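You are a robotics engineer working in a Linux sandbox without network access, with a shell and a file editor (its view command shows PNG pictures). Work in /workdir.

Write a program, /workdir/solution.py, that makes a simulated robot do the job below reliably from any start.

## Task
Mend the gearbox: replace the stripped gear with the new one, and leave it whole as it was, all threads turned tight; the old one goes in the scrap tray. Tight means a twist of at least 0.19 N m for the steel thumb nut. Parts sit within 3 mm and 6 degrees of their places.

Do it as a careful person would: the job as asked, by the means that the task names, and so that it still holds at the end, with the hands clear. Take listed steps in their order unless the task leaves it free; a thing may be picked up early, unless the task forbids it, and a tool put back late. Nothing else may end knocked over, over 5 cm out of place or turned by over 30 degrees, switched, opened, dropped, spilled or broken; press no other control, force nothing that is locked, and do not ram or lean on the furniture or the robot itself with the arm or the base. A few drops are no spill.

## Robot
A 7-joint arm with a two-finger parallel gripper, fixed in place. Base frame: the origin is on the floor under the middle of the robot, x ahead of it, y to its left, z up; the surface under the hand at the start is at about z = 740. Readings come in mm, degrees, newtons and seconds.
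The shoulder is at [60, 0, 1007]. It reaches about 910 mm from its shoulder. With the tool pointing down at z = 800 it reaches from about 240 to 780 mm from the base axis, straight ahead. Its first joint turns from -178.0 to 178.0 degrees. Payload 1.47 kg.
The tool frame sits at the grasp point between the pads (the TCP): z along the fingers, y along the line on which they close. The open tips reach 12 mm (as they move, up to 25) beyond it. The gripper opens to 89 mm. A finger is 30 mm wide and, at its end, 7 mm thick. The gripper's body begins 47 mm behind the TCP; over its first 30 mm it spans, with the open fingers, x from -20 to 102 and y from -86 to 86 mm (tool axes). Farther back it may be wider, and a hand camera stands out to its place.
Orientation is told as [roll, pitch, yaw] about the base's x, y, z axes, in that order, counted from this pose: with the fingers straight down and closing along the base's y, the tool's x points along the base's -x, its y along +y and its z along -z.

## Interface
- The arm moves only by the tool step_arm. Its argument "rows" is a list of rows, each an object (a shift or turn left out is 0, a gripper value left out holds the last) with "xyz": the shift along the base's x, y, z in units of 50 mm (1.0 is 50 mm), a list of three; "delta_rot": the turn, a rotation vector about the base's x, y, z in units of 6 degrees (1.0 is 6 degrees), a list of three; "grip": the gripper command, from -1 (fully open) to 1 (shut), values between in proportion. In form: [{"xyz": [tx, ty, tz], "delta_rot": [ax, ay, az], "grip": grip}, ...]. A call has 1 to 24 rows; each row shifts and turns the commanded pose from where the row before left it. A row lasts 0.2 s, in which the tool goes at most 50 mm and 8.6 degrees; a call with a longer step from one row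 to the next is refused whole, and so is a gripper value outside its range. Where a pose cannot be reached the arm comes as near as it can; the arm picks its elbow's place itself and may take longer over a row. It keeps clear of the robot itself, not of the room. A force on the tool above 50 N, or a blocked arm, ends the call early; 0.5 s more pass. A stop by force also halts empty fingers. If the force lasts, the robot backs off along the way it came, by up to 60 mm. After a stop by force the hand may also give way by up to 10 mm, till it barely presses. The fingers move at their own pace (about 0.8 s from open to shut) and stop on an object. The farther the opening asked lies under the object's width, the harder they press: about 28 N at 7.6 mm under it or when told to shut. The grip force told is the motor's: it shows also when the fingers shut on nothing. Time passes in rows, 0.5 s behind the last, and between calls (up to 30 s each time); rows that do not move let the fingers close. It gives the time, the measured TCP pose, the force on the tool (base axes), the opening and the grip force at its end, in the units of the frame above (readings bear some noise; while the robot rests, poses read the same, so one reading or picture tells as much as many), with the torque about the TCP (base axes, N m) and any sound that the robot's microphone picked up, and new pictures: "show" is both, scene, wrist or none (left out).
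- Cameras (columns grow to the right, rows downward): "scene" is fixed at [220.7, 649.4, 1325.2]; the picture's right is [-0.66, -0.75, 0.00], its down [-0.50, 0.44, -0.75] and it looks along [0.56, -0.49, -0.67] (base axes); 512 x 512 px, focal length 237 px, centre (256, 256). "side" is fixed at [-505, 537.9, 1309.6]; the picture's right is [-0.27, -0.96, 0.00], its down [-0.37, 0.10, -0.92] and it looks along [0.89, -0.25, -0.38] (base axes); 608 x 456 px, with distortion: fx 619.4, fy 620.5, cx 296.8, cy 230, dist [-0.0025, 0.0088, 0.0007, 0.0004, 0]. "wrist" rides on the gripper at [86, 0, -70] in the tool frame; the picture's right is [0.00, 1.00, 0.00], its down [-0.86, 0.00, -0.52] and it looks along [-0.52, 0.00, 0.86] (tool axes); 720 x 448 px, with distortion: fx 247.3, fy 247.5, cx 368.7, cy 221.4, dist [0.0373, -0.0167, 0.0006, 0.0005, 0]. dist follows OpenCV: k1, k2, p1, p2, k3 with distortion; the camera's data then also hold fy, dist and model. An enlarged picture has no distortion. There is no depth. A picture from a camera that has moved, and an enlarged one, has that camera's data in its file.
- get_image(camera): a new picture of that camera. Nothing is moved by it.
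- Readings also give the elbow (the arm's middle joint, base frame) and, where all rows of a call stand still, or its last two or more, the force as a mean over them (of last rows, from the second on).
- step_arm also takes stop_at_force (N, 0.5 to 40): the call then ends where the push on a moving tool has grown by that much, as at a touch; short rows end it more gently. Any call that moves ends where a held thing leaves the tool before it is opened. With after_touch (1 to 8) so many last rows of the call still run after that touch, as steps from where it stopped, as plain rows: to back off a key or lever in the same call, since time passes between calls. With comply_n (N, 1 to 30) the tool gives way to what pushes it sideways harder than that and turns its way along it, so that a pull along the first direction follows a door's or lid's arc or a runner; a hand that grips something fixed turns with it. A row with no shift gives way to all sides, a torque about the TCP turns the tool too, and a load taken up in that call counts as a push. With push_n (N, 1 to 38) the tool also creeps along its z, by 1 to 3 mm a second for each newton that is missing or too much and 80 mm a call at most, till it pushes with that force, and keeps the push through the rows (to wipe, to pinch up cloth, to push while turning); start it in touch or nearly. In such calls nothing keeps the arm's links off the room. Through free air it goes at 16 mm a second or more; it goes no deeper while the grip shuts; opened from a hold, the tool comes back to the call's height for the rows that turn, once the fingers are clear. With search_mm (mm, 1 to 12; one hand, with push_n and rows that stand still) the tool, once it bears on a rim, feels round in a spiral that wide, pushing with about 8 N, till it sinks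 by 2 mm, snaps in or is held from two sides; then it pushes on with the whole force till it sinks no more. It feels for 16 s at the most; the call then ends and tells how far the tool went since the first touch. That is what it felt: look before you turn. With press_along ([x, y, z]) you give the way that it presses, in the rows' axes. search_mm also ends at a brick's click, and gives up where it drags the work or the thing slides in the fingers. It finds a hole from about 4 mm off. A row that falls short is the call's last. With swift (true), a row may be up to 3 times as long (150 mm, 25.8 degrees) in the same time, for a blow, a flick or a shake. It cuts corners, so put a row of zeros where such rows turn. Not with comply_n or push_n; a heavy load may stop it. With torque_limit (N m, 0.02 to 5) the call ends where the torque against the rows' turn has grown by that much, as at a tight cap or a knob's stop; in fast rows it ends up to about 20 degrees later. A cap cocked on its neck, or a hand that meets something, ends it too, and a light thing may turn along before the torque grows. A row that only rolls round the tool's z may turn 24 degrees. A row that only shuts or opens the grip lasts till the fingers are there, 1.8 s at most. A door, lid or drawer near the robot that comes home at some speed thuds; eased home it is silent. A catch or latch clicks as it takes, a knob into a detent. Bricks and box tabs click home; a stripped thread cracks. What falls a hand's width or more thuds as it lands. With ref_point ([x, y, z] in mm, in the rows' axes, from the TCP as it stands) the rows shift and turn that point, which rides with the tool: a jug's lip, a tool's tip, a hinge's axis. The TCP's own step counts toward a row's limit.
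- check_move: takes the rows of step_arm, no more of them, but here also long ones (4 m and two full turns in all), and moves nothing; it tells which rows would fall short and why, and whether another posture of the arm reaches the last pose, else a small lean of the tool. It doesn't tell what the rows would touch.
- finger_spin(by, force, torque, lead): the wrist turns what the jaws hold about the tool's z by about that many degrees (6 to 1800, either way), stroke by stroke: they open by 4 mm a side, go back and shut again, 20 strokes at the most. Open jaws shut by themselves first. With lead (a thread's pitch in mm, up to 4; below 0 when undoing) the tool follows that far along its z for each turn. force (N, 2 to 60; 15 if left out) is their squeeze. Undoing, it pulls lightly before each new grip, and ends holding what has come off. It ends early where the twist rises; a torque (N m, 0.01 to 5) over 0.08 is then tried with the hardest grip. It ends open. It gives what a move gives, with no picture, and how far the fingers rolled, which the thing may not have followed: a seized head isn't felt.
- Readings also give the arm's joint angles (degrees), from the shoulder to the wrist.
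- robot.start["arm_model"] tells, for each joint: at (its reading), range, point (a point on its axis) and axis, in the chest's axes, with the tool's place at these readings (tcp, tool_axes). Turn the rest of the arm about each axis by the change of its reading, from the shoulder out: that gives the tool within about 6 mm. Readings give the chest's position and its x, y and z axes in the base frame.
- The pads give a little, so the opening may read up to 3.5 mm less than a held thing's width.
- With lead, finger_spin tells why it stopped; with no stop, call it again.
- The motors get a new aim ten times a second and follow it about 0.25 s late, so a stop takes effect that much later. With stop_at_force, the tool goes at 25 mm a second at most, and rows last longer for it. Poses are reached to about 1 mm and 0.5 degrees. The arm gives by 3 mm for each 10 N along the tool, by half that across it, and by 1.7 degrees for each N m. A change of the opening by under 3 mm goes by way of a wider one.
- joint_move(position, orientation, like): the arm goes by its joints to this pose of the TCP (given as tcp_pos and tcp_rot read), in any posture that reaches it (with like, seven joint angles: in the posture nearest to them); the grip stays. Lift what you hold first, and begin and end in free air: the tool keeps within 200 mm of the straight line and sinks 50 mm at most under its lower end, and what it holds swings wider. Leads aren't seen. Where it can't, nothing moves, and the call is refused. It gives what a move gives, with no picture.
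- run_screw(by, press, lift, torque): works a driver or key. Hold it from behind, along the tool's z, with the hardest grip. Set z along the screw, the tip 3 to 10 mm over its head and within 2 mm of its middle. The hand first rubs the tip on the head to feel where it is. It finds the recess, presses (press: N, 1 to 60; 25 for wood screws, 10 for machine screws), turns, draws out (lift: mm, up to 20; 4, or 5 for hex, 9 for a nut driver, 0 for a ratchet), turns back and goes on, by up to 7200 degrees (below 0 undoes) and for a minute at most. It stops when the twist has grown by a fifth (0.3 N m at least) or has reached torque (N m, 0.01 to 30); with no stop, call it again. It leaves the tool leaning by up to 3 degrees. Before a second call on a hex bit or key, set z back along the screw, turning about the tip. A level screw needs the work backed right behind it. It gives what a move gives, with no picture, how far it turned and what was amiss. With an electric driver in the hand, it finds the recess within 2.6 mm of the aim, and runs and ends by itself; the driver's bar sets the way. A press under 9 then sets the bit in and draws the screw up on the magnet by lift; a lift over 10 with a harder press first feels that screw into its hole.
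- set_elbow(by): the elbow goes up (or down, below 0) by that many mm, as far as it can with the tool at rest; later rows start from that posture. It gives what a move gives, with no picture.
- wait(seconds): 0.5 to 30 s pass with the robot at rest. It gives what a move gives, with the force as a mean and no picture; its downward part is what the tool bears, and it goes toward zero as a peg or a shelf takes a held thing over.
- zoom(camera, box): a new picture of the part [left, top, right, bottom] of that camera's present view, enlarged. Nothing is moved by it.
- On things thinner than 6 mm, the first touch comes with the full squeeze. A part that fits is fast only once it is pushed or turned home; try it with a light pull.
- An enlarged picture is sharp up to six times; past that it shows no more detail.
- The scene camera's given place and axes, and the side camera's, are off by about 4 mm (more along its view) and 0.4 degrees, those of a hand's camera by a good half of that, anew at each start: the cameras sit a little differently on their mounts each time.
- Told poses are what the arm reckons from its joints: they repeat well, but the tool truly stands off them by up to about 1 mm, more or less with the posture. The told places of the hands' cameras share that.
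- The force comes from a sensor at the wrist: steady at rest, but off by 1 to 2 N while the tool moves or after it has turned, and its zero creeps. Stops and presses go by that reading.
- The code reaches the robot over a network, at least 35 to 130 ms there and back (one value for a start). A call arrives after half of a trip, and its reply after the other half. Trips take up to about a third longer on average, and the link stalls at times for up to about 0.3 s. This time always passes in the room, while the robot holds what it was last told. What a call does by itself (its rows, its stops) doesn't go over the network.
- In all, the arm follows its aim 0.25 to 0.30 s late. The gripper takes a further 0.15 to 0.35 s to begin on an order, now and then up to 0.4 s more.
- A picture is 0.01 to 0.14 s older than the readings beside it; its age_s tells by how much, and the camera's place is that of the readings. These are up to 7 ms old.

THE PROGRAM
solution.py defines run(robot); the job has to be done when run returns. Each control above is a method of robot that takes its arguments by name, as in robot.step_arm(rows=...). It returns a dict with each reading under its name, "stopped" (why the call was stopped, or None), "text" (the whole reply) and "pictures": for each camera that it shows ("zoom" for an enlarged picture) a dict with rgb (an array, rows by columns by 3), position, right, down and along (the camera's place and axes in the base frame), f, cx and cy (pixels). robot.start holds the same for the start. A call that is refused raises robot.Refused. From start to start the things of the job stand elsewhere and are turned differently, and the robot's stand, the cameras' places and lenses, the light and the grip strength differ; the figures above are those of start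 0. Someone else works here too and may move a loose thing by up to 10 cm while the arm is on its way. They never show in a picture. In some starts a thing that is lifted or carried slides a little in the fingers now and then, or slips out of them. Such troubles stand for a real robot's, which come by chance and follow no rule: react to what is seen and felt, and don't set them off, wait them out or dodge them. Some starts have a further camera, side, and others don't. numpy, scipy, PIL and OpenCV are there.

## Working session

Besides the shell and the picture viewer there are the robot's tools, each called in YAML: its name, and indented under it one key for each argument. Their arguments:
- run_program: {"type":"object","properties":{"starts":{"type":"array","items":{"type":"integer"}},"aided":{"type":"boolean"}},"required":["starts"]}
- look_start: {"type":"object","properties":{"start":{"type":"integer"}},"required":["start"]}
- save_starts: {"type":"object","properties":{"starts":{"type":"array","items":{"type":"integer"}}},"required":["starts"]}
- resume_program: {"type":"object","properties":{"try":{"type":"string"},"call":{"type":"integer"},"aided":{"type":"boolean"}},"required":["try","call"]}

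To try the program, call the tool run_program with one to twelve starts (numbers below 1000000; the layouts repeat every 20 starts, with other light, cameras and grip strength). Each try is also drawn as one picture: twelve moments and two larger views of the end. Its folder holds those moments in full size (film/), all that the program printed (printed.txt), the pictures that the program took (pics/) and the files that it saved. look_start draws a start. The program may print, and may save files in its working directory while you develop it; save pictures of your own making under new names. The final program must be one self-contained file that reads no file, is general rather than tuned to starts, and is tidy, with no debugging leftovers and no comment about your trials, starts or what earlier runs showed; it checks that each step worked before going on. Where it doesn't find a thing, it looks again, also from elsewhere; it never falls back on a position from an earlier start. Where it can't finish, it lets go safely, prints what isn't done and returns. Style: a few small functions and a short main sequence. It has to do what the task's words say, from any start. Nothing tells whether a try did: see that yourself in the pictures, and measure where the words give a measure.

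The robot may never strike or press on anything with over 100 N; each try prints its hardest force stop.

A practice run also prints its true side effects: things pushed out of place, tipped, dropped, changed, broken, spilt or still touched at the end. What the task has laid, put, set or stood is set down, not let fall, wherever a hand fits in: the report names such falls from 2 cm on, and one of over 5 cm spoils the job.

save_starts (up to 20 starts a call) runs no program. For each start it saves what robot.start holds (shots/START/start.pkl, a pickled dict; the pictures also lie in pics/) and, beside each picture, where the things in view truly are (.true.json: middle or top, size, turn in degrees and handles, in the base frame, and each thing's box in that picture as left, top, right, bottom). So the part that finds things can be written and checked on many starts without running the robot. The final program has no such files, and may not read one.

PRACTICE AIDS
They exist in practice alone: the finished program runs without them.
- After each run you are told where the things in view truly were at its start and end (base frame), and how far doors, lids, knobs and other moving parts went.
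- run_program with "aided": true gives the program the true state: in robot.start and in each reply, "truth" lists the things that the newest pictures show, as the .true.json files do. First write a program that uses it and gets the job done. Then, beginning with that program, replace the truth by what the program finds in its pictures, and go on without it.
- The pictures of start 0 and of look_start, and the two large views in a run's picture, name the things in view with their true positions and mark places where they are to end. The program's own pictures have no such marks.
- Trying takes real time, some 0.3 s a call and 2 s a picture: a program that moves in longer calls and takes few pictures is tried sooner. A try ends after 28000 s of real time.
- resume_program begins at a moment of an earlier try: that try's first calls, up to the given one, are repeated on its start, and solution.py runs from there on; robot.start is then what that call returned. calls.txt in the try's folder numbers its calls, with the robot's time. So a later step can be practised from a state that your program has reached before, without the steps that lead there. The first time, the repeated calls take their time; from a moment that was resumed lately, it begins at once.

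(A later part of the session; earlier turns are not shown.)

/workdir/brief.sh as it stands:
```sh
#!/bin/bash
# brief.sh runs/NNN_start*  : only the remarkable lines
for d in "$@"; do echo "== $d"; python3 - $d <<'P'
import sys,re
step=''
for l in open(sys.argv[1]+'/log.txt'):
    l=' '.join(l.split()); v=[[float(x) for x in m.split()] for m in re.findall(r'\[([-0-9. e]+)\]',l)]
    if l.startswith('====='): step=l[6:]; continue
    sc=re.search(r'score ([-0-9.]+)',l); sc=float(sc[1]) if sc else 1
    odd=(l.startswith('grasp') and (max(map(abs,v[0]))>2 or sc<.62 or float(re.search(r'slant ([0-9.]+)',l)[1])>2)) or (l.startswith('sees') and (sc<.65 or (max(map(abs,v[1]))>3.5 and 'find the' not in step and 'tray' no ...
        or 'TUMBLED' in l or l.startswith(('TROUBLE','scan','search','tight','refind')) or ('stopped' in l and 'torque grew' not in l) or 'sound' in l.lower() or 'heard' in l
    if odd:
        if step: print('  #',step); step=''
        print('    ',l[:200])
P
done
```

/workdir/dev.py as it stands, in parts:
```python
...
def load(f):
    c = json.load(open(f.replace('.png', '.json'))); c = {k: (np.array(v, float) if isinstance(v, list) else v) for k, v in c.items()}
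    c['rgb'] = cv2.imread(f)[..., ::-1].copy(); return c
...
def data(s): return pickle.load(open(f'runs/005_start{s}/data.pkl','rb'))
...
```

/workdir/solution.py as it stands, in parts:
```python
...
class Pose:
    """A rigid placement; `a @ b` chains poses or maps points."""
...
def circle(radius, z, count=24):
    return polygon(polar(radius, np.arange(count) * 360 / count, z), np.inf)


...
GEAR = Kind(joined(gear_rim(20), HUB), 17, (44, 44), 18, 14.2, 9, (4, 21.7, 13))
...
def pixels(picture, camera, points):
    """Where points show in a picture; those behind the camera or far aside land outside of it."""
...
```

```bash
cd /workdir && ./brief.sh runs/030_start* | grep -v -e "tight" -e "search" -e "scrap tray" | cut -c1-150
```

```text
== runs/030_start74
== runs/030_start75
  # take off the second nut after call 55
     grasp thumb nut [-2.26 0.35 -0.22] slant 0.39 score 0.95
  # take off the cover after call 104
     grasp cover [-0.57 0.4 -2.79] slant 0.16 score 0.87
== runs/030_start76
  # fit the new gear after call 122
     grasp new gear [ 0.2 0.1 -0.28] slant 0.01 score 0.58
== runs/030_start77
== runs/030_start78
  # fit the new gear after call 122
     grasp new gear [-0.31 -0.36 0.02] slant 0.15 score 0.56
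  # start the second nut after call 206
     grasp thumb nut [ 0.52 0.92 -8.61] slant 0.31 score 0.92
== runs/030_start79
  # take off the cover after call 86
     grasp cover [ 0.5 0.24 -4.47] slant 0.25 score 0.91
  # fit the new gear after call 122
  # fit the cover after call 141
== runs/030_start80
  # fit the new gear after call 122
  # fit the cover after call 141
     TROUBLE something is in the way of the cover
     sees cover [619.58 101.42 751.16] [ 16.18 -25.16 0.86] tilt 0.49 score 0.91
== runs/030_start81
     sees stripped gear [455.12 422.58 751.49] [-0.61 -1.99 -1.55] tilt 7.78 score 0.88
== runs/030_start82
  # fit the new gear after call 124
     TROUBLE something is in the way of the new gear
== runs/030_start83
== runs/030_start84
  # find the new gear after call 20
     sees new gear [621.75 275.11 745.8 ] [ 0.47 -1.23 -4.8 ] tilt 17.18 score 0.95
  # fit the new gear after call 123
     sees new gear [621.21 275.46 745.77] [-0.54 0.34 -0.03] tilt 17.16 score 0.94
== runs/030_start85
  # fit the new gear after call 122
```

run_program:
  starts: [86,87,88,89,90,91,92,93,107,108,127,128]

```text
start 86: the program ran to its end; ended at 582 s after 304 calls; force stops 0; side effects: none; picture: runs/031_start86/film.png
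truly, at the start (base frame, mm): gearbox housing middle [473.0, 355.0, 784.0], turned -102.0 degrees; brass pinion middle [476.0, 399.0, 796.0], turned -102.0 degrees; large gear middle [460.0, 324.0, 796.0], turned -102.0 degrees; new gear middle [564.0, 531.0, 748.0], turned 42.0 degrees; gear cover middle [467.0, 356.0, 815.0], turned -102.0 degrees; steel thumb nut middle [481.0, 423.0, 817.0], turned -102.0 degrees; steel thumb nut middle [453.0, 288.0, 817.0], turned -102.0 degrees; stripped gear middle [471.0, 367.0, 796.0], turned -102.0 degrees; scrap top [406.0, 528.0, 755.0], turned 102.0 degrees
truly, at the end (base frame, mm): gearbox housing middle [471.0, 354.0, 784.0], turned -103.0 degrees; brass pinion middle [475.0, 398.0, 796.0], turned -102.0 degrees; large gear middle [458.0, 323.0, 796.0], turned -102.0 degrees; new gear middle [467.0, 366.0, 796.0], turned -85.0 degrees; gear cover middle [465.0, 355.0, 815.0], turned -103.0 degrees; steel thumb nut middle [480.0, 422.0, 817.0], turned 90.0 degrees; steel thumb nut middle [450.0, 288.0, 817.0], turned -132.0 degrees; stripped gear middle [406.0, 526.0, 763.0], turned -88.0 degrees; scrap top [406.0, 528.0, 755.0], turned 102.0 degrees; brown work mat middle [459.0, 377.0, 745.0], turned -48.0 degrees; scrap tray middle [406.0, 528.0, 765.0], turned 102.0 degrees
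Thumb nut 1 is tightened to 0.32 N m.
Thumb nut 2 is tightened to 0.30 N m.
The gearbox is mended.

start 87: the program ran to its end; ended at 585 s after 294 calls; force stops 0; side effects: none; picture: runs/031_start87/film.png
truly, at the start (base frame, mm): gearbox housing middle [396.0, 304.0, 784.0], turned -47.0 degrees; brass pinion middle [362.0, 332.0, 796.0], turned -47.0 degrees; large gear middle [414.0, 276.0, 796.0], turned -47.0 degrees; new gear middle [552.0, 258.0, 758.0], turned 3.0 degrees; gear cover middle [392.0, 300.0, 815.0], turned -47.0 degrees; steel thumb nut middle [345.0, 351.0, 817.0], turned -47.0 degrees; steel thumb nut middle [439.0, 250.0, 817.0], turned -47.0 degrees; stripped gear middle [385.0, 309.0, 796.0], turned -47.0 degrees; scrap top [266.0, 429.0, 755.0], turned -43.0 degrees; brown work mat middle [378.0, 248.0, 745.0], turned -43.0 degrees; gearbox leaflet middle [652.0, 436.0, 873.0], turned -53.0 degrees; scrap tray middle [266.0, 429.0, 765.0], turned -43.0 degrees
truly, at the end (base frame, mm): gearbox housing middle [395.0, 304.0, 784.0], turned -47.0 degrees; brass pinion middle [360.0, 332.0, 796.0], turned -47.0 degrees; large gear middle [413.0, 276.0, 796.0], turned -47.0 degrees; new gear middle [383.0, 308.0, 796.0], turned -65.0 degrees; gear cover middle [390.0, 300.0, 815.0], turned -47.0 degrees; steel thumb nut middle [343.0, 350.0, 817.0], turned 129.0 degrees; steel thumb nut middle [438.0, 249.0, 817.0], turned -73.0 degrees; stripped gear middle [266.0, 430.0, 763.0], turned -23.0 degrees; scrap top [266.0, 430.0, 755.0], turned -43.0 degrees; scrap tray middle [266.0, 430.0, 765.0], turned -43.0 degrees; brown work mat middle [378.0, 249.0, 745.0], turned -43.0 degrees; gearbox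 leaflet middle [652.0, 436.0, 873.0], turned -53.0 degrees; red t-shirt middle [241.0, 731.0, 779.0], its own corners (two of the hem, then the upper outer ends) [[302.0, 707.0, 745.0], [233.0, 709.0, 745.0], [174.0, 815.0, 745.0], [252.0, 777.0, 745.0]], the middle of its top edge [243.0, 755.0, 823.0], 17% lying open
Thumb nut 1 is tightened to 0.29 N m.
Thumb nut 2 is tightened to 0.30 N m.
The gearbox is mended.

start 88: the program ran to its end; ended at 610 s after 281 calls; force stops 0; side effects: none; picture: runs/031_start88/film.png
truly, at the start (base frame, mm): gearbox housing middle [416.0, 411.0, 784.0], turned -34.0 degrees; large gear middle [440.0, 388.0, 796.0], turned -34.0 degrees; new gear middle [614.0, 276.0, 759.0], turned 9.0 degrees; gear cover middle [412.0, 406.0, 815.0], turned -34.0 degrees; steel thumb nut middle [355.0, 445.0, 817.0], turned -34.0 degrees; steel thumb nut middle [470.0, 368.0, 817.0], turned -34.0 degrees; stripped gear middle [403.0, 414.0, 796.0], turned -34.0 degrees; scrap top [392.0, 604.0, 754.0], turned 133.0 degrees; brown work mat middle [396.0, 424.0, 745.0], turned -43.0 degrees
truly, at the end (base frame, mm): gearbox housing middle [415.0, 410.0, 784.0], turned -34.0 degrees; large gear middle [439.0, 386.0, 796.0], turned -34.0 degrees; new gear middle [402.0, 411.0, 796.0], turned -53.0 degrees; gear cover middle [411.0, 405.0, 815.0], turned -34.0 degrees; steel thumb nut middle [354.0, 443.0, 817.0], turned 142.0 degrees; steel thumb nut middle [469.0, 366.0, 817.0], turned -52.0 degrees; stripped gear middle [395.0, 606.0, 762.0], turned 111.0 degrees; scrap top [394.0, 606.0, 753.0], turned 135.0 degrees; brown work mat middle [396.0, 424.0, 745.0], turned -43.0 degrees; scrap tray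 middle [395.0, 607.0, 763.0], turned 135.0 degrees; gearbox leaflet middle [693.0, 594.0, 873.0], turned -34.0 degrees
lay the stripped gear in the scrap tray: the stripped gear did not come up
Thumb nut 1 is tightened to 0.30 N m.
Thumb nut 2 is tightened to 0.29 N m.
The gearbox is mended.

start 89: the program ran to its end; ended at 570 s after 300 calls; force stops 0; side effects: none; picture: runs/031_start89/film.png
truly, at the start (base frame, mm): gearbox housing middle [382.0, -31.0, 784.0], turned -81.0 degrees; brass pinion middle [369.0, 12.0, 796.0], turned -81.0 degrees; large gear middle [381.0, -64.0, 796.0], turned -81.0 degrees; new gear middle [490.0, -102.0, 759.0], turned 175.0 degrees; gear cover middle [376.0, -32.0, 815.0], turned -81.0 degrees; steel thumb nut middle [365.0, 37.0, 817.0], turned -81.0 degrees; steel thumb nut middle [387.0, -100.0, 817.0], turned -81.0 degrees; stripped gear middle [375.0, -20.0, 796.0], turned -81.0 degrees; scrap top [444.0, 145.0, 755.0], turned -84.0 degrees; brown work mat middle [411.0, -65.0, 745.0], turned -84.0 degrees; folded blue t-shirt middle [620.0, -528.0, 771.0], turned -89.0 degrees; folded blue t-shirt middle [629.0, -523.0, 750.0], turned -91.0 degrees; gearbox leaflet middle [741.0, 3.0, 873.0], turned -103.0 degrees
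truly, at the end (base frame, mm): gearbox housing middle [381.0, -31.0, 784.0], turned -81.0 degrees; brass pinion middle [368.0, 12.0, 796.0], turned -81.0 degrees; large gear middle [380.0, -64.0, 796.0], turned -81.0 degrees; new gear middle [373.0, -20.0, 796.0], turned 81.0 degrees; gear cover middle [375.0, -31.0, 815.0], turned -81.0 degrees; steel thumb nut middle [364.0, 37.0, 817.0], turned 74.0 degrees; steel thumb nut middle [385.0, -100.0, 817.0], turned -114.0 degrees; stripped gear middle [445.0, 145.0, 763.0], turned -63.0 degrees; scrap top [444.0, 145.0, 755.0], turned -84.0 degrees; scrap tray middle [444.0, 145.0, 765.0], turned -84.0 degrees; brown work mat middle [411.0, -65.0, 745.0], turned -84.0 degrees; gearbox leaflet middle [741.0, 3.0, 873.0], turned -103.0 degrees
Thumb nut 1 is tightened to 0.31 N m.
Thumb nut 2 is tightened to 0.26 N m.
The gearbox is mended.

start 90: the program ran to its end; ended at 553 s after 279 calls; force stops 0; side effects: none; picture: runs/031_start90/film.png
truly, at the start (base frame, mm): gearbox housing middle [454.0, 283.0, 784.0], turned -35.0 degrees; brass pinion middle [415.0, 304.0, 796.0], turned -35.0 degrees; large gear middle [478.0, 259.0, 796.0], turned -35.0 degrees; new gear middle [713.0, 199.0, 759.0], turned 48.0 degrees; gear cover middle [451.0, 279.0, 815.0], turned -35.0 degrees; steel thumb nut middle [394.0, 318.0, 817.0], turned -35.0 degrees; steel thumb nut middle [507.0, 239.0, 817.0], turned -35.0 degrees; stripped gear middle [442.0, 286.0, 796.0], turned -35.0 degrees; scrap top [385.0, 469.0, 755.0], turned -48.0 degrees; scrap tray middle [385.0, 469.0, 765.0], turned -48.0 degrees; brown work mat middle [482.0, 280.0, 745.0], turned -48.0 degrees
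truly, at the end (base frame, mm): gearbox housing middle [452.0, 282.0, 784.0], turned -35.0 degrees; brass pinion middle [413.0, 302.0, 796.0], turned -35.0 degrees; large gear middle [475.0, 258.0, 796.0], turned -35.0 degrees; new gear middle [439.0, 283.0, 796.0], turned -17.0 degrees; gear cover middle [448.0, 277.0, 815.0], turned -35.0 degrees; steel thumb nut middle [392.0, 317.0, 817.0], turned 120.0 degrees; steel thumb nut middle [505.0, 237.0, 817.0], turned -72.0 degrees; stripped gear middle [387.0, 470.0, 763.0], turned -13.0 degrees; scrap top [386.0, 470.0, 755.0], turned -48.0 degrees; brown work mat middle [482.0, 281.0, 745.0], turned -48.0 degrees; scrap tray middle [386.0, 470.0, 765.0], turned -48.0 degrees; gearbox leaflet middle [718.0, 466.0, 873.0], turned -32.0 degrees
Thumb nut 1 is tightened to 0.30 N m.
Thumb nut 2 is tightened to 0.33 N m.
The gearbox is mended.

start 91: the program ran to its end; ended at 570 s after 286 calls; force stops 0; side effects: none; picture: runs/031_start91/film.png
truly, at the start (base frame, mm): gearbox housing middle [460.0, 298.0, 784.0], turned -43.0 degrees; brass pinion middle [424.0, 323.0, 796.0], turned -43.0 degrees; large gear middle [480.0, 271.0, 796.0], turned -43.0 degrees; new gear middle [618.0, 293.0, 759.0], turned 55.0 degrees; gear cover middle [456.0, 293.0, 815.0], turned -43.0 degrees; steel thumb nut middle [406.0, 340.0, 817.0], turned -43.0 degrees; steel thumb nut middle [507.0, 246.0, 817.0], turned -43.0 degrees; stripped gear middle [449.0, 302.0, 796.0], turned -43.0 degrees; scrap top [356.0, 457.0, 755.0], turned -43.0 degrees; brown work mat middle [468.0, 276.0, 745.0], turned -43.0 degrees
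truly, at the end (base frame, mm): gearbox housing middle [460.0, 297.0, 784.0], turned -43.0 degrees; brass pinion middle [424.0, 323.0, 796.0], turned -43.0 degrees; large gear middle [480.0, 270.0, 796.0], turned -43.0 degrees; new gear middle [448.0, 301.0, 796.0], turned 11.0 degrees; gear cover middle [456.0, 293.0, 815.0], turned -44.0 degrees; steel thumb nut middle [406.0, 340.0, 817.0], turned 132.0 degrees; steel thumb nut middle [506.0, 246.0, 817.0], turned -74.0 degrees; stripped gear middle [357.0, 458.0, 763.0], turned -23.0 degrees; scrap top [357.0, 457.0, 755.0], turned -43.0 degrees; brown work mat middle [468.0, 277.0, 745.0], turned -43.0 degrees; scrap tray middle [357.0, 457.0, 765.0], turned -43.0 degrees; gearbox leaflet middle [638.0, 574.0, 873.0], turned -60.0 degrees
Thumb nut 1 is tightened to 0.31 N m.
Thumb nut 2 is tightened to 0.34 N m.
The gearbox is mended.

start 92: the program ran to its end; ended at 571 s after 306 calls; force stops 0; side effects: none; picture: runs/031_start92/film.png
truly, at the start (base frame, mm): gearbox housing middle [502.0, 312.0, 784.0], turned -11.0 degrees; brass pinion middle [458.0, 315.0, 796.0], turned -11.0 degrees; large gear middle [533.0, 299.0, 796.0], turned -11.0 degrees; new gear middle [656.0, 110.0, 759.0], turned 130.0 degrees; gear cover middle [501.0, 306.0, 815.0], turned -11.0 degrees; steel thumb nut middle [433.0, 320.0, 817.0], turned -11.0 degrees; steel thumb nut middle [569.0, 292.0, 817.0], turned -11.0 degrees; stripped gear middle [490.0, 309.0, 796.0], turned -11.0 degrees; scrap top [408.0, 458.0, 755.0], turned -43.0 degrees; brown work mat middle [520.0, 277.0, 745.0], turned -43.0 degrees
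truly, at the end (base frame, mm): gearbox housing middle [502.0, 310.0, 784.0], turned -13.0 degrees; brass pinion middle [458.0, 314.0, 796.0], turned -10.0 degrees; large gear middle [533.0, 297.0, 796.0], turned -11.0 degrees; new gear middle [489.0, 307.0, 796.0], turned 57.0 degrees; gear cover middle [501.0, 304.0, 815.0], turned -13.0 degrees; steel thumb nut middle [433.0, 319.0, 817.0], turned 125.0 degrees; steel thumb nut middle [568.0, 289.0, 817.0], turned -82.0 degrees; stripped gear middle [408.0, 458.0, 763.0], turned 7.0 degrees; scrap top [408.0, 458.0, 755.0], turned -43.0 degrees; brown work mat middle [520.0, 278.0, 745.0], turned -43.0 degrees; scrap tray middle [408.0, 458.0, 765.0], turned -43.0 degrees; gearbox leaflet middle [800.0, 515.0, 873.0], turned -60.0 degrees
Thumb nut 1 is tightened to 0.23 N m.
Thumb nut 2 is tightened to 0.24 N m.
The gearbox is mended.

start 93: the program ran to its end; ended at 562 s after 284 calls; force stops 0; side effects: none; picture: runs/031_start93/film.png
truly, at the start (base frame, mm): gearbox housing middle [451.0, 347.0, 784.0], turned -64.0 degrees; brass pinion middle [427.0, 384.0, 796.0], turned -64.0 degrees; large gear middle [460.0, 315.0, 796.0], turned -64.0 degrees; new gear middle [600.0, 278.0, 759.0], turned -124.0 degrees; gear cover middle [446.0, 344.0, 815.0], turned -64.0 degrees; steel thumb nut middle [416.0, 407.0, 817.0], turned -64.0 degrees; steel thumb nut middle [476.0, 282.0, 817.0], turned -64.0 degrees; stripped gear middle [442.0, 355.0, 796.0], turned -64.0 degrees; scrap top [544.0, 476.0, 752.0], turned 17.0 degrees; brown work mat middle [475.0, 336.0, 745.0], turned -45.0 degrees; scrap tray middle [545.0, 477.0, 762.0], turned 17.0 degrees
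truly, at the end (base frame, mm): gearbox housing middle [450.0, 346.0, 784.0], turned -64.0 degrees; brass pinion middle [426.0, 383.0, 796.0], turned -64.0 degrees; large gear middle [459.0, 314.0, 796.0], turned -64.0 degrees; new gear middle [440.0, 354.0, 796.0], turned -10.0 degrees; gear cover middle [445.0, 344.0, 815.0], turned -64.0 degrees; steel thumb nut middle [415.0, 406.0, 817.0], turned 97.0 degrees; steel thumb nut middle [475.0, 282.0, 817.0], turned -112.0 degrees; stripped gear middle [545.0, 474.0, 760.0], turned 100.0 degrees; scrap top [545.0, 477.0, 752.0], turned 18.0 degrees; brown work mat middle [475.0, 336.0, 745.0], turned -45.0 degrees; scrap tray middle [546.0, 478.0, 762.0], turned 18.0 degrees; gearbox leaflet middle [693.0, 618.0, 873.0], turned -54.0 degrees
Thumb nut 1 is tightened to 0.31 N m.
Thumb nut 2 is tightened to 0.31 N m.
The gearbox is mended.

start 107: the program ran to its end; ended at 631 s after 315 calls; force stops 0; side effects: none; picture: runs/031_start107/film.png
truly, at the start (base frame, mm): gearbox housing middle [396.0, 304.0, 784.0], turned -47.0 degrees; brass pinion middle [362.0, 332.0, 796.0], turned -47.0 degrees; large gear middle [414.0, 276.0, 796.0], turned -47.0 degrees; new gear middle [552.0, 258.0, 758.0], turned 3.0 degrees; gear cover middle [392.0, 300.0, 815.0], turned -47.0 degrees; steel thumb nut middle [345.0, 351.0, 817.0], turned -47.0 degrees; steel thumb nut middle [439.0, 250.0, 817.0], turned -47.0 degrees; stripped gear middle [385.0, 309.0, 796.0], turned -47.0 degrees; scrap top [266.0, 429.0, 755.0], turned -43.0 degrees; brown work mat middle [378.0, 248.0, 745.0], turned -43.0 degrees
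truly, at the end (base frame, mm): gearbox housing middle [394.0, 304.0, 784.0], turned -47.0 degrees; brass pinion middle [360.0, 332.0, 796.0], turned -47.0 degrees; large gear middle [412.0, 276.0, 796.0], turned -47.0 degrees; gear cover middle [389.0, 300.0, 815.0], turned -47.0 degrees; steel thumb nut middle [342.0, 350.0, 817.0], turned 148.0 degrees; steel thumb nut middle [437.0, 250.0, 817.0], turned 125.0 degrees; stripped gear middle [265.0, 430.0, 763.0], turned -23.0 degrees; scrap top [266.0, 430.0, 755.0], turned -43.0 degrees; scrap tray middle [266.0, 430.0, 765.0], turned -43.0 degrees; brown work mat middle [377.0, 249.0, 745.0], turned -43.0 degrees; gearbox leaflet middle [652.0, 436.0, 873.0], turned -53.0 degrees; red t-shirt middle [241.0, 731.0, 779.0], its own corners (two of the hem, then the upper outer ends) [[302.0, 707.0, 745.0], [233.0, 709.0, 745.0], [174.0, 815.0, 745.0], [252.0, 777.0, 745.0]], the middle of its top edge [243.0, 755.0, 823.0], 17% lying open
start the first nut: the grip has missed
Thumb nut 1 is tightened to 0.30 N m.
Thumb nut 2 is tightened to 0.31 N m.
The gearbox is mended.

start 108: the program ran to its end; ended at 563 s after 273 calls; force stops 0; side effects: none; picture: runs/031_start108/film.png
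truly, at the start (base frame, mm): gearbox housing middle [416.0, 411.0, 784.0], turned -34.0 degrees; large gear middle [440.0, 388.0, 796.0], turned -34.0 degrees; new gear middle [614.0, 276.0, 759.0], turned 9.0 degrees; gear cover middle [412.0, 406.0, 815.0], turned -34.0 degrees; steel thumb nut middle [355.0, 445.0, 817.0], turned -34.0 degrees; steel thumb nut middle [470.0, 368.0, 817.0], turned -34.0 degrees; stripped gear middle [403.0, 414.0, 796.0], turned -34.0 degrees; scrap top [392.0, 604.0, 754.0], turned 133.0 degrees; brown work mat middle [396.0, 424.0, 745.0], turned -43.0 degrees; scrap tray middle [393.0, 606.0, 763.0], turned 133.0 degrees
truly, at the end (base frame, mm): gearbox housing middle [415.0, 410.0, 784.0], turned -34.0 degrees; large gear middle [439.0, 387.0, 796.0], turned -34.0 degrees; new gear middle [403.0, 412.0, 796.0], turned -52.0 degrees; gear cover middle [412.0, 405.0, 815.0], turned -34.0 degrees; steel thumb nut middle [355.0, 444.0, 817.0], turned 140.0 degrees; steel thumb nut middle [469.0, 366.0, 817.0], turned -55.0 degrees; stripped gear middle [395.0, 605.0, 762.0], turned 110.0 degrees; scrap top [394.0, 606.0, 753.0], turned 135.0 degrees; brown work mat middle [396.0, 425.0, 745.0], turned -43.0 degrees; scrap tray middle [395.0, 607.0, 763.0], turned 135.0 degrees; gearbox leaflet middle [693.0, 594.0, 873.0], turned -34.0 degrees
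Thumb nut 1 is tightened to 0.30 N m.
Thumb nut 2 is tightened to 0.30 N m.
The gearbox is mended.

start 127: the program ran to its end; ended at 600 s after 289 calls; force stops 0; side effects: none; picture: runs/031_start127/film.png
truly, at the start (base frame, mm): gearbox housing middle [396.0, 304.0, 784.0], turned -47.0 degrees; brass pinion middle [362.0, 332.0, 796.0], turned -47.0 degrees; large gear middle [414.0, 276.0, 796.0], turned -47.0 degrees; new gear middle [552.0, 258.0, 758.0], turned 3.0 degrees; gear cover middle [392.0, 300.0, 815.0], turned -47.0 degrees; steel thumb nut middle [345.0, 351.0, 817.0], turned -47.0 degrees; steel thumb nut middle [439.0, 250.0, 817.0], turned -47.0 degrees; stripped gear middle [385.0, 309.0, 796.0], turned -47.0 degrees; scrap top [266.0, 429.0, 755.0], turned -43.0 degrees; scrap tray middle [266.0, 429.0, 765.0], turned -43.0 degrees; brown work mat middle [378.0, 248.0, 745.0], turned -43.0 degrees; gearbox leaflet middle [652.0, 436.0, 873.0], turned -53.0 degrees
truly, at the end (base frame, mm): gearbox housing middle [397.0, 305.0, 784.0], turned -46.0 degrees; brass pinion middle [362.0, 333.0, 796.0], turned -46.0 degrees; large gear middle [415.0, 277.0, 796.0], turned -46.0 degrees; new gear middle [384.0, 309.0, 796.0], turned -65.0 degrees; gear cover middle [392.0, 301.0, 815.0], turned -46.0 degrees; steel thumb nut middle [345.0, 351.0, 817.0], turned 146.0 degrees; steel thumb nut middle [440.0, 251.0, 817.0], turned -74.0 degrees; stripped gear middle [268.0, 431.0, 763.0], turned -23.0 degrees; scrap top [267.0, 430.0, 755.0], turned -43.0 degrees; scrap tray middle [267.0, 430.0, 765.0], turned -43.0 degrees; brown work mat middle [378.0, 249.0, 745.0], turned -43.0 degrees; gearbox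 leaflet middle [652.0, 436.0, 873.0], turned -53.0 degrees; red t-shirt middle [241.0, 731.0, 779.0], its own corners (two of the hem, then the upper outer ends) [[302.0, 707.0, 745.0], [233.0, 709.0, 745.0], [174.0, 815.0, 745.0], [252.0, 777.0, 745.0]], the middle of its top edge [243.0, 755.0, 823.0], 17% lying open
Thumb nut 1 is tightened to 0.32 N m.
Thumb nut 2 is tightened to 0.34 N m.
The gearbox is mended.

start 128: the program ran to its end; ended at 637 s after 309 calls; force stops 0; side effects: none; picture: runs/031_start128/film.png
truly, at the start (base frame, mm): gearbox housing middle [416.0, 411.0, 784.0], turned -34.0 degrees; brass pinion middle [376.0, 431.0, 796.0], turned -34.0 degrees; large gear middle [440.0, 388.0, 796.0], turned -34.0 degrees; new gear middle [614.0, 276.0, 759.0], turned 9.0 degrees; gear cover middle [412.0, 406.0, 815.0], turned -34.0 degrees; steel thumb nut middle [355.0, 445.0, 817.0], turned -34.0 degrees; steel thumb nut middle [470.0, 368.0, 817.0], turned -34.0 degrees; stripped gear middle [403.0, 414.0, 796.0], turned -34.0 degrees; scrap top [392.0, 604.0, 754.0], turned 133.0 degrees; scrap tray middle [393.0, 606.0, 763.0], turned 133.0 degrees; brown work mat middle [396.0, 424.0, 745.0], turned -43.0 degrees
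truly, at the end (base frame, mm): gearbox housing middle [415.0, 411.0, 784.0], turned -34.0 degrees; brass pinion middle [375.0, 430.0, 796.0], turned -34.0 degrees; large gear middle [439.0, 387.0, 796.0], turned -34.0 degrees; new gear middle [402.0, 412.0, 796.0], turned -52.0 degrees; gear cover middle [412.0, 406.0, 815.0], turned -34.0 degrees; steel thumb nut middle [355.0, 445.0, 817.0], turned 29.0 degrees; steel thumb nut middle [469.0, 367.0, 817.0], turned 51.0 degrees; stripped gear middle [395.0, 603.0, 762.0], turned 110.0 degrees; scrap top [394.0, 606.0, 753.0], turned 135.0 degrees; brown work mat middle [396.0, 424.0, 745.0], turned -43.0 degrees; scrap tray middle [395.0, 607.0, 763.0], turned 135.0 degrees; gearbox leaflet middle [693.0, 594.0, 873.0], turned -34.0 degrees
take off the first nut: a move was cut short
The thumb nut has slipped out of the fingers.
take off the second nut: a move was cut short
The thumb nut has slipped out of the fingers.
Thumb nut 1 is tightened to 0.31 N m.
Thumb nut 2 is tightened to 0.32 N m.
The gearbox is mended.
```

```bash
cd /workdir && ./brief.sh runs/031_start* | grep -v -e "tight" -e "search" -e "sees scrap tray" | cut -c1-130; awk '/===== lay the stripped/,/===== fit the new/' runs/031_start88/log.txt | cut -c1-170 | head -24; grep -h "grasp new gear" runs/02[48]_*/log.txt runs/03[01]_*/log.txt | awk '{print $NF}' | sort -n | head -14 | tr '\n' ' '
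```

```text
== runs/031_start107
  # find the new gear after call 20
     sees new gear [548.68 254.48 748.5 ] [-1.08 -0.14 -1. ] tilt 30.05 score 0.89
  # fit the new gear after call 122
     sees new gear [548.31 255.16 748.52] [-0.37 0.68 0.02] tilt 29.22 score 0.91
     grasp new gear [-0.11 0.68 -0.15] slant 0.17 score 0.61
  # start the first nut after call 174
     TROUBLE the grip has missed
     sees thumb nut [485.23 198.13 749.35] [-9.87 0.4 -0.15] tilt 0.09 score 0.03
     scan [(array([441.55, 125.28, 738.5 ]), 0.9), (array([444.18, 131.58, 749.5 ]), 0.96), (array([445.75, 136.3 , 758.5 ]), 0.96
== runs/031_start108
  # find the scrap tray after call 22
  # lay the stripped gear in the scrap tray after call 102
     sees stripped gear [394.37 602.26 752.28] [ 1.54 -1.99 -1.28] tilt 12.54 score 0.85
== runs/031_start127
  # find the new gear after call 20
     sees new gear [549.93 255.39 750.18] [-4.27 0.11 -0.12] tilt 30.0 score 0.9
  # fit the new gear after call 122
     sees new gear [550.25 256.06 749.75] [ 0.32 0.67 -0.43] tilt 28.96 score 0.91
== runs/031_start128
  # find the scrap tray after call 22
  # take off the first nut after call 24
     47 t118 545.3 349.7 871.8 | 0.0 0.2 -5.1 F -0.1 0.3 0.3 Mz 0.0 w 0.0 23 q7 -128 heard: thud
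     48 t118 545.1 349.7 871.9 | 0.0 0.1 -5.1 F 0.1 0.0 0.4 Mz 0.0 w 0.0 22 q7 -128 stop_a=10 stopped in row 1: the held thing lef
     TROUBLE a move was cut short
     sees thumb nut [519.86 357.75 750.71] [-25.15 8.04 0.01] tilt 0.21 score 0.04
     scan [(array([594.35, 333.96, 739.7 ]), 0.88), (array([592.25, 337.63, 750.7 ]), 0.92), (array([590.68, 340.78, 759.7 ]), 0.8
     sees thumb nut [593.05 338.55 754.32] [0.8 0.92 3.62] tilt 1.44 score 0.79 TUMBLEDTUMBLED
  # take off the second nut after call 86
     109 t268 274.6 475.8 871.8 | -0.2 0.0 19.4 F 0.0 0.1 0.0 Mz 0.0 w 0.0 23 q7 -114 stopped in row 5: the held thing left the to
     TROUBLE a move was cut short
     sees thumb nut [297.17 479.66 739.73] [ 22.54 3.95 -10.97] tilt 0.04 score 0.01 TUMBLED
     scan [(array([310.86, 536.08, 739.7 ]), 0.99), (array([307.71, 536.61, 750.7 ]), 1.01), (array([305.08, 537.13, 759.7 ]), 0.9
  # lay the stripped gear in the scrap tray after call 132
     sees stripped gear [394.19 600.9 752.93] [ 2.36 -3.46 -1.37] tilt 12.31 score 0.88
  # fit the new gear after call 152
     grasp new gear [ 0.8 0.24 -0.1 ] slant 0.04 score 0.61
  # fit the cover after call 170
     grasp cover [ 0.23 -0.6 -7.53] slant 0.13 score 0.81
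== runs/031_start86
  # fit the new gear after call 124
     grasp new gear [ 0.59 0.61 -0.25] slant 0.11 score 0.61
== runs/031_start87
  # find the new gear after call 20
     sees new gear [548.87 254.91 750.14] [-1.13 -2.92 -0.46] tilt 30.11 score 0.91
  # fit the new gear after call 122
     sees new gear [548.84 255.69 749.73] [-0.02 0.78 -0.41] tilt 29.24 score 0.92
== runs/031_start88
  # find the scrap tray after call 22
  # take off the cover after call 86
     grasp cover [ 0.64 0.52 -4.05] slant 0.12 score 0.89
  # lay the stripped gear in the scrap tray after call 102
     111 t266 402.1 412.5 840.6 | 0.2 0.0 -114.7 F 0.1 0.2 -0.2 Mz 0.0 w 0.0 22 q7 -7 stop_a=10 stopped in row 7: the held thing l
     TROUBLE the stripped gear did not come up
     sees stripped gear [394. 603.7 752.67] [ 1.17 -0.67 -1.51] tilt 12.36 score 0.87
== runs/031_start89
  # fit the new gear after call 122
  # fit the cover after call 141
     grasp cover [ 0.32 -0. -8.08] slant 0.88 score 0.85
== runs/031_start90
== runs/031_start91
  # take off the cover after call 86
     grasp cover [-0.63 0.24 -5.12] slant 0.01 score 0.9
  # fit the cover after call 140
     grasp cover [ 0.91 0.35 -6.07] slant 2.23 score 0.85
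== runs/031_start92
== runs/031_start93
  # find the scrap tray after call 22
  # lay the stripped gear in the scrap tray after call 104
     sees stripped gear [544.5 473.66 751.18] [-0.96 -2.34 -2.36] tilt 6.98 score 0.9
    ===== lay the stripped gear in the scrap tray after call 102
103 t253 390.0 372.1 871.1 | 0.2 0.0 -123.4 F -0.2 0.2 0.2 Mz 0.02 w 60.0 0 q7 -4
    phases [9.06 9.02] 0.83 [-0.39  0.14  0.  ] -0.05
105 t256 401.8 412.0 871.0 | 0.2 -0.1 -114.7 F -0.1 0.0 0.1 Mz 0.02 w 60.0 0 q7 -8
    off [-0.8 -0.9 -0.4] [-0.17 -0.14 -0.21]
    sees stripped gear [402.73 412.6  787.08] [ 0.11 -0.28 -0.32] tilt 0.22 score 0.85 
107 t258 401.9 412.1 871.1 | 0.2 0.0 -114.7 F -0.4 -0.2 0.1 Mz 0.02 w 24.9 0 q7 -8
108 t260 402.1 412.2 843.2 | 0.2 0.0 -114.7 F 0.1 0.1 0.1 Mz 0.0 w 24.9 0 q7 -7 stop_a=10
109 t262 402.6 411.9 822.0 | 0.2 0.0 -114.7 F -0.4 -0.5 1.8 Mz 0.01 w 25.2 0 q7 -6 stop_a=5
110 t263 402.4 412.2 821.3 | 0.1 0.0 -114.7 F -0.1 0.6 1.4 Mz -0.01 w 13.6 28 q7 -6
111 t266 402.1 412.5 840.6 | 0.2 0.0 -114.7 F 0.1 0.2 -0.2 Mz 0.0 w 0.0 22 q7 -7 stop_a=10 stopped in row 7: the held thing left the tool; the commanded pose is now the m
112 t268 402.6 412.1 829.5 | 0.1 -0.1 -114.7 F -0.2 -0.2 0.8 Mz 0.02 w 0.0 22 q7 -7 stop_a=4 TOUCH
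113 t270 402.4 413.2 830.0 | 0.2 0.0 -114.7 F 0.4 0.0 1.6 Mz 0.01 w 9.9 0 q7 -7
    off [-0.2  1.1  0.5] [ 0.05 -0.13  0.  ]
    TROUBLE the stripped gear did not come up
114 t272 401.6 412.8 870.9 | 0.3 0.2 -118.0 F 0.1 -0.1 -0.2 Mz 0.01 w 59.7 0 q7 -5
    off [-1.1  0.5 -0.5] [ 0.04 -0.36 -0.04]
    sees stripped gear [402.45 412.8  787.09] [-0.28  0.2   0.01] tilt 0.22 score 0.83 
116 t274 401.6 412.8 870.9 | 0.3 0.2 -118.0 F 0.2 0.1 -0.1 Mz 0.0 w 25.5 0 q7 -5
    off [-1.1  0.5 -0.5] [ 0.04 -0.36 -0.04]
117 t276 401.8 413.1 842.9 | 0.3 0.1 -116.4 F 0.0 -0.1 0.1 Mz 0.02 w 25.5 0 q7 -5 stop_a=10
118 t278 401.8 413.6 822.3 | 0.3 0.1 -116.4 F -0.1 0.2 0.5 Mz -0.01 w 25.5 0 q7 -5 stop_a=5 TOUCH
119 t280 402.2 413.2 822.2 | 0.3 0.1 -116.4 F 1.2 -0.6 0.0 Mz -0.01 w 13.9 28 q7 -5
120 t282 402.1 413.1 842.8 | 0.3 0.1 -116.4 F -0.2 -0.2 -0.4 Mz 0.0 w 13.6 28 q7 -6 stop_a=10
0.56 0.58 0.6 0.6 0.61 0.61 0.61 0.62 0.62 0.63 0.63 0.63 0.64 0.64 
```

```bash
cd /workdir && cat t29.py; cat > t40.py <<'E'
import pickle,glob,sys,numpy as np,cv2
src=open('solution.py').read(); G={}; exec(src,G); globals().update(G); G['log']=lambda *a:None
def un(x):
    if isinstance(x,dict) and x.get('_cls')=='Pose': return Pose(x['p'],x['R'])
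    if isinstance(x,dict): return {k:un(v) for k,v in x.items()}
    if isinstance(x,list): return [un(v) for v in x]
    return x
if __name__=='__main__' or True:
  ims=[]
  for r in ('030_start78','030_start76','028_start56','031_start86'):
    K=pickle.load(open(f'runs/{r}/data.pkl','rb'))
    for e in K['grasp']:
        name,pic,exp,_,pose,score=un(e)
        if name!='new gear': continue
        im=pic['rgb'].copy(); raw=im.copy()
        im[pic['free']==0]//=2
        for u,v in pixels(pic,pic['camera'],(pose@GEAR.outline).mean(1)): cv2.circle(im,(int(round(u)),int(round(v))),1,(0,200,0),-1)
        print(r,im.shape,score); ims.append(np.vstack([cv2.resize(x,(400,400)) for x in (raw,im)]))
  cv2.imwrite('my/m40.png',np.hstack(ims)[...,::-1])
E
python3 t40.py; for k in "sees new gear" "sees stripped gear" "sees cover" "sees thumb" "sees scrap" "grasp stripped" "grasp cover" "grasp thumb"; do echo -n "$k: "; grep -h "$k" runs/02[148]_*/log.txt runs/03[01]_*/log.txt | sed 's/.*score //' | awk '$1>0.44{print $1}' | sort -n | head -12 | tr '\n' ' '; echo; done; echo -n "stud "; grep -h "^ *stud" runs/02[148]_*/log.txt runs/03[01]_*/log.txt | awk '{print $NF}' | sort -n | head -8 | tr '\n' ' '; echo -n " open box "; grep -h "^ *phases" runs/02[148]_*/log.txt runs/03[01]_*/log.txt | sed 's/^[^]]*] //' | awk '{print $1}' | sort -n | head -8 | tr '\n' ' '
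```

```text
exec(open('dev.py').read())
import sys
ims=[]
for run,name,a,b in eval(sys.argv[1]):
  D=run_data(run)
  for n,p,g,r,pose,sc in [x for x in D['sees'] if x[0].startswith(name)][a:b]:
    im=cv2.resize(show(n,p,pose),(400,250)); cv2.putText(im,'%.2f z%.0f t%.0f'%(sc,pose.p[2],pose.tilt),(5,20),0,.5,(0,255,255),1); ims.append(im)
sheet(ims,3)
030_start78 (450, 720, 3) 0.5603171359287219
030_start76 (450, 720, 3) 0.5766874810923701
028_start56 (450, 720, 3) 0.6032668553041608
031_start86 (450, 720, 3) 0.7577021338722922
031_start86 (450, 720, 3) 0.611354783002068
sees new gear: 0.72 0.72 0.73 0.73 0.73 0.89 0.9 0.9 0.9 0.91 0.91 0.91 
sees stripped gear: 0.83 0.83 0.83 0.84 0.84 0.84 0.84 0.85 0.85 0.85 0.85 0.85 
sees cover: 0.5 0.63 0.67 0.68 0.68 0.68 0.68 0.68 0.69 0.69 0.69 0.69 
sees thumb: 0.76 0.77 0.79 0.79 0.79 0.8 0.8 0.8 0.8 0.81 0.81 0.81 
sees scrap: 0.76 0.77 0.79 0.79 0.79 0.79 0.79 0.8 0.8 0.8 0.8 0.81 
grasp stripped: 0.66 0.67 0.68 0.71 0.71 0.72 0.72 0.72 0.73 0.73 0.73 0.73 
grasp cover: 0.79 0.81 0.82 0.83 0.83 0.83 0.84 0.84 0.84 0.84 0.84 0.84 
grasp thumb: 0.83 0.84 0.85 0.86 0.86 0.86 0.86 0.86 0.87 0.87 0.87 0.87 
stud 0.96 0.97 0.97 0.97 0.97 0.97 0.97 0.98  open box 0.72 0.77 0.77 0.77 0.78 0.78 0.78 0.78 
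```

View /workdir/my/m40.png

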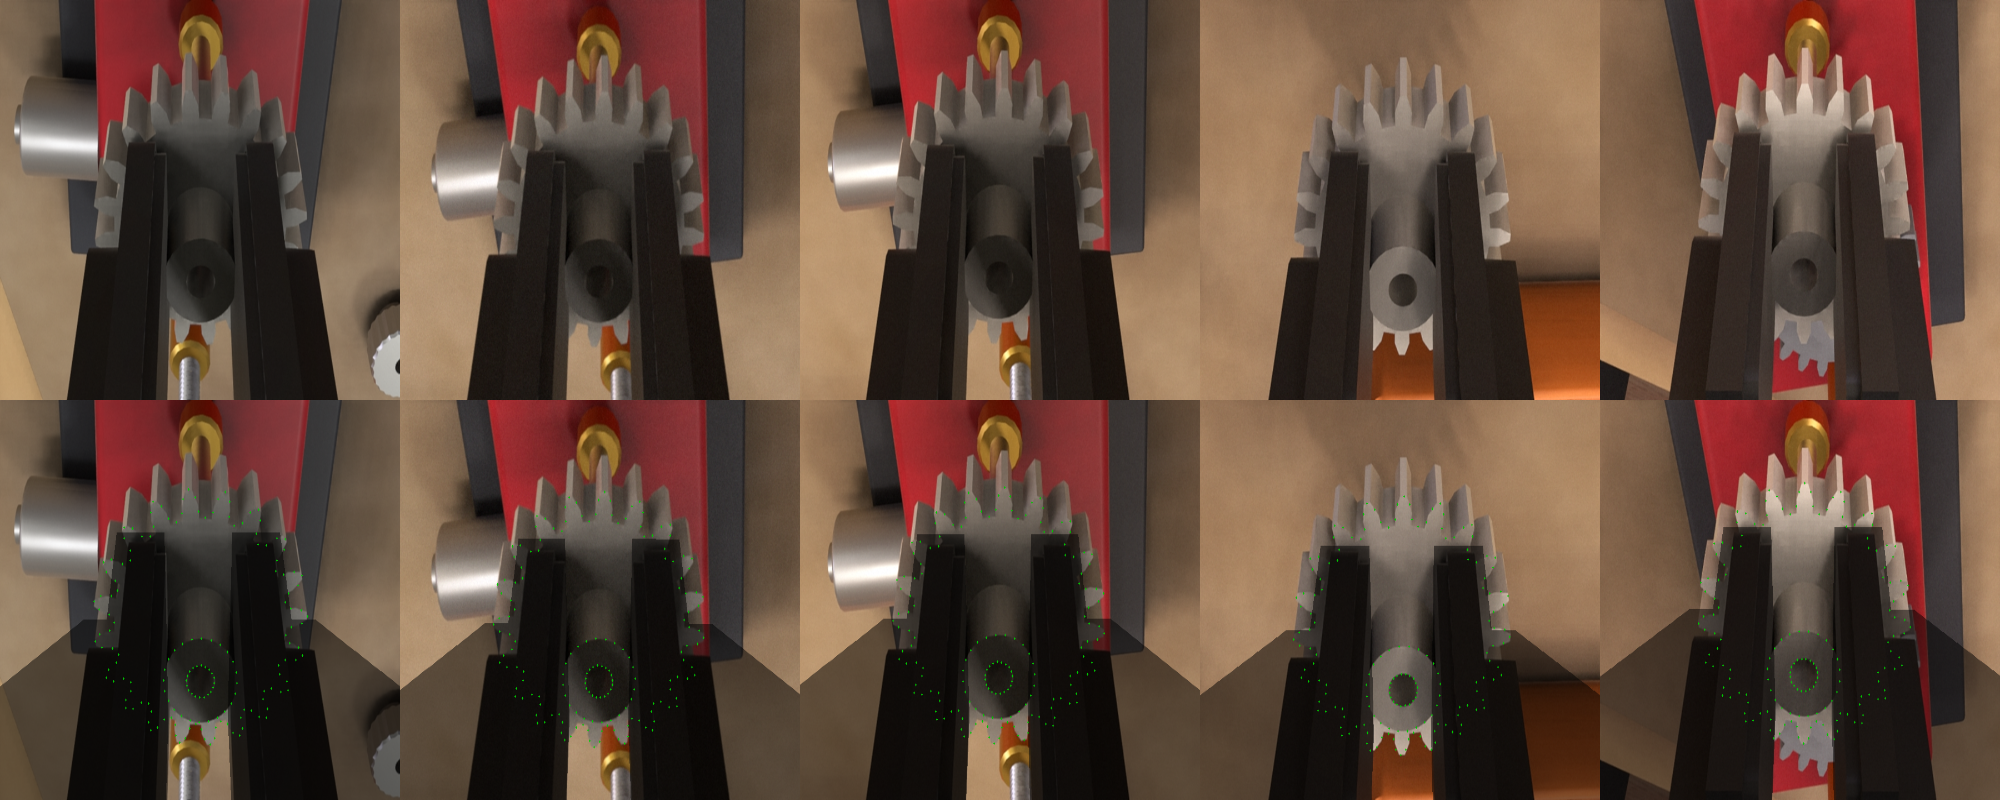

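```bash
cd /workdir && grep -H "sees cover" runs/02[148]_*/log.txt runs/03[01]_*/log.txt | awk '{s=$NF} s<0.685' | cut -c1-150; python3 t29.py "(('028_start52','cov',0,1),('028_start52','cov',-1,None))" 2>&1 | tail -3
```

```text
runs/021_start31/log.txt:    sees cover [457.93 315.77 754.03] [ 0.32 23.39  3.93] tilt 5.4 score 0.5 
runs/021_start32/log.txt:    sees cover [500.9  305.16 804.11] [-0.47  0.4  -0.9 ] tilt 0.64 score 0.68 
runs/024_start42/log.txt:    sees cover [521.56 201.87 803.05] [-0.49  0.63 -2.25] tilt 1.25 score 0.67 
runs/028_start52/log.txt:    sees cover [500.94 306.61 804.02] [-0.22  0.85 -1.08] tilt 0.39 score 0.63 
runs/028_start58/log.txt:    sees cover [590.5  135.98 750.96] [18.13 15.66  0.26] tilt 0.29 score 0.43 
runs/028_start60/log.txt:    sees cover [560.73 282.75 803.98] [-0.96  0.44 -2.52] tilt 1.36 score 0.68 
runs/030_start82/log.txt:    sees cover [522.29 202.35 803.16] [-0.15  0.35 -2.34] tilt 1.28 score 0.68 
runs/031_start127/log.txt:    sees cover [391.91 300.46 802.71] [-0.29  0.18 -2.59] tilt 1.3 score 0.68 
runs/031_start92/log.txt:    sees cover [499.26 305.31 801.08] [-0.65 -0.09 -3.02] tilt 1.79 score 0.68 
```

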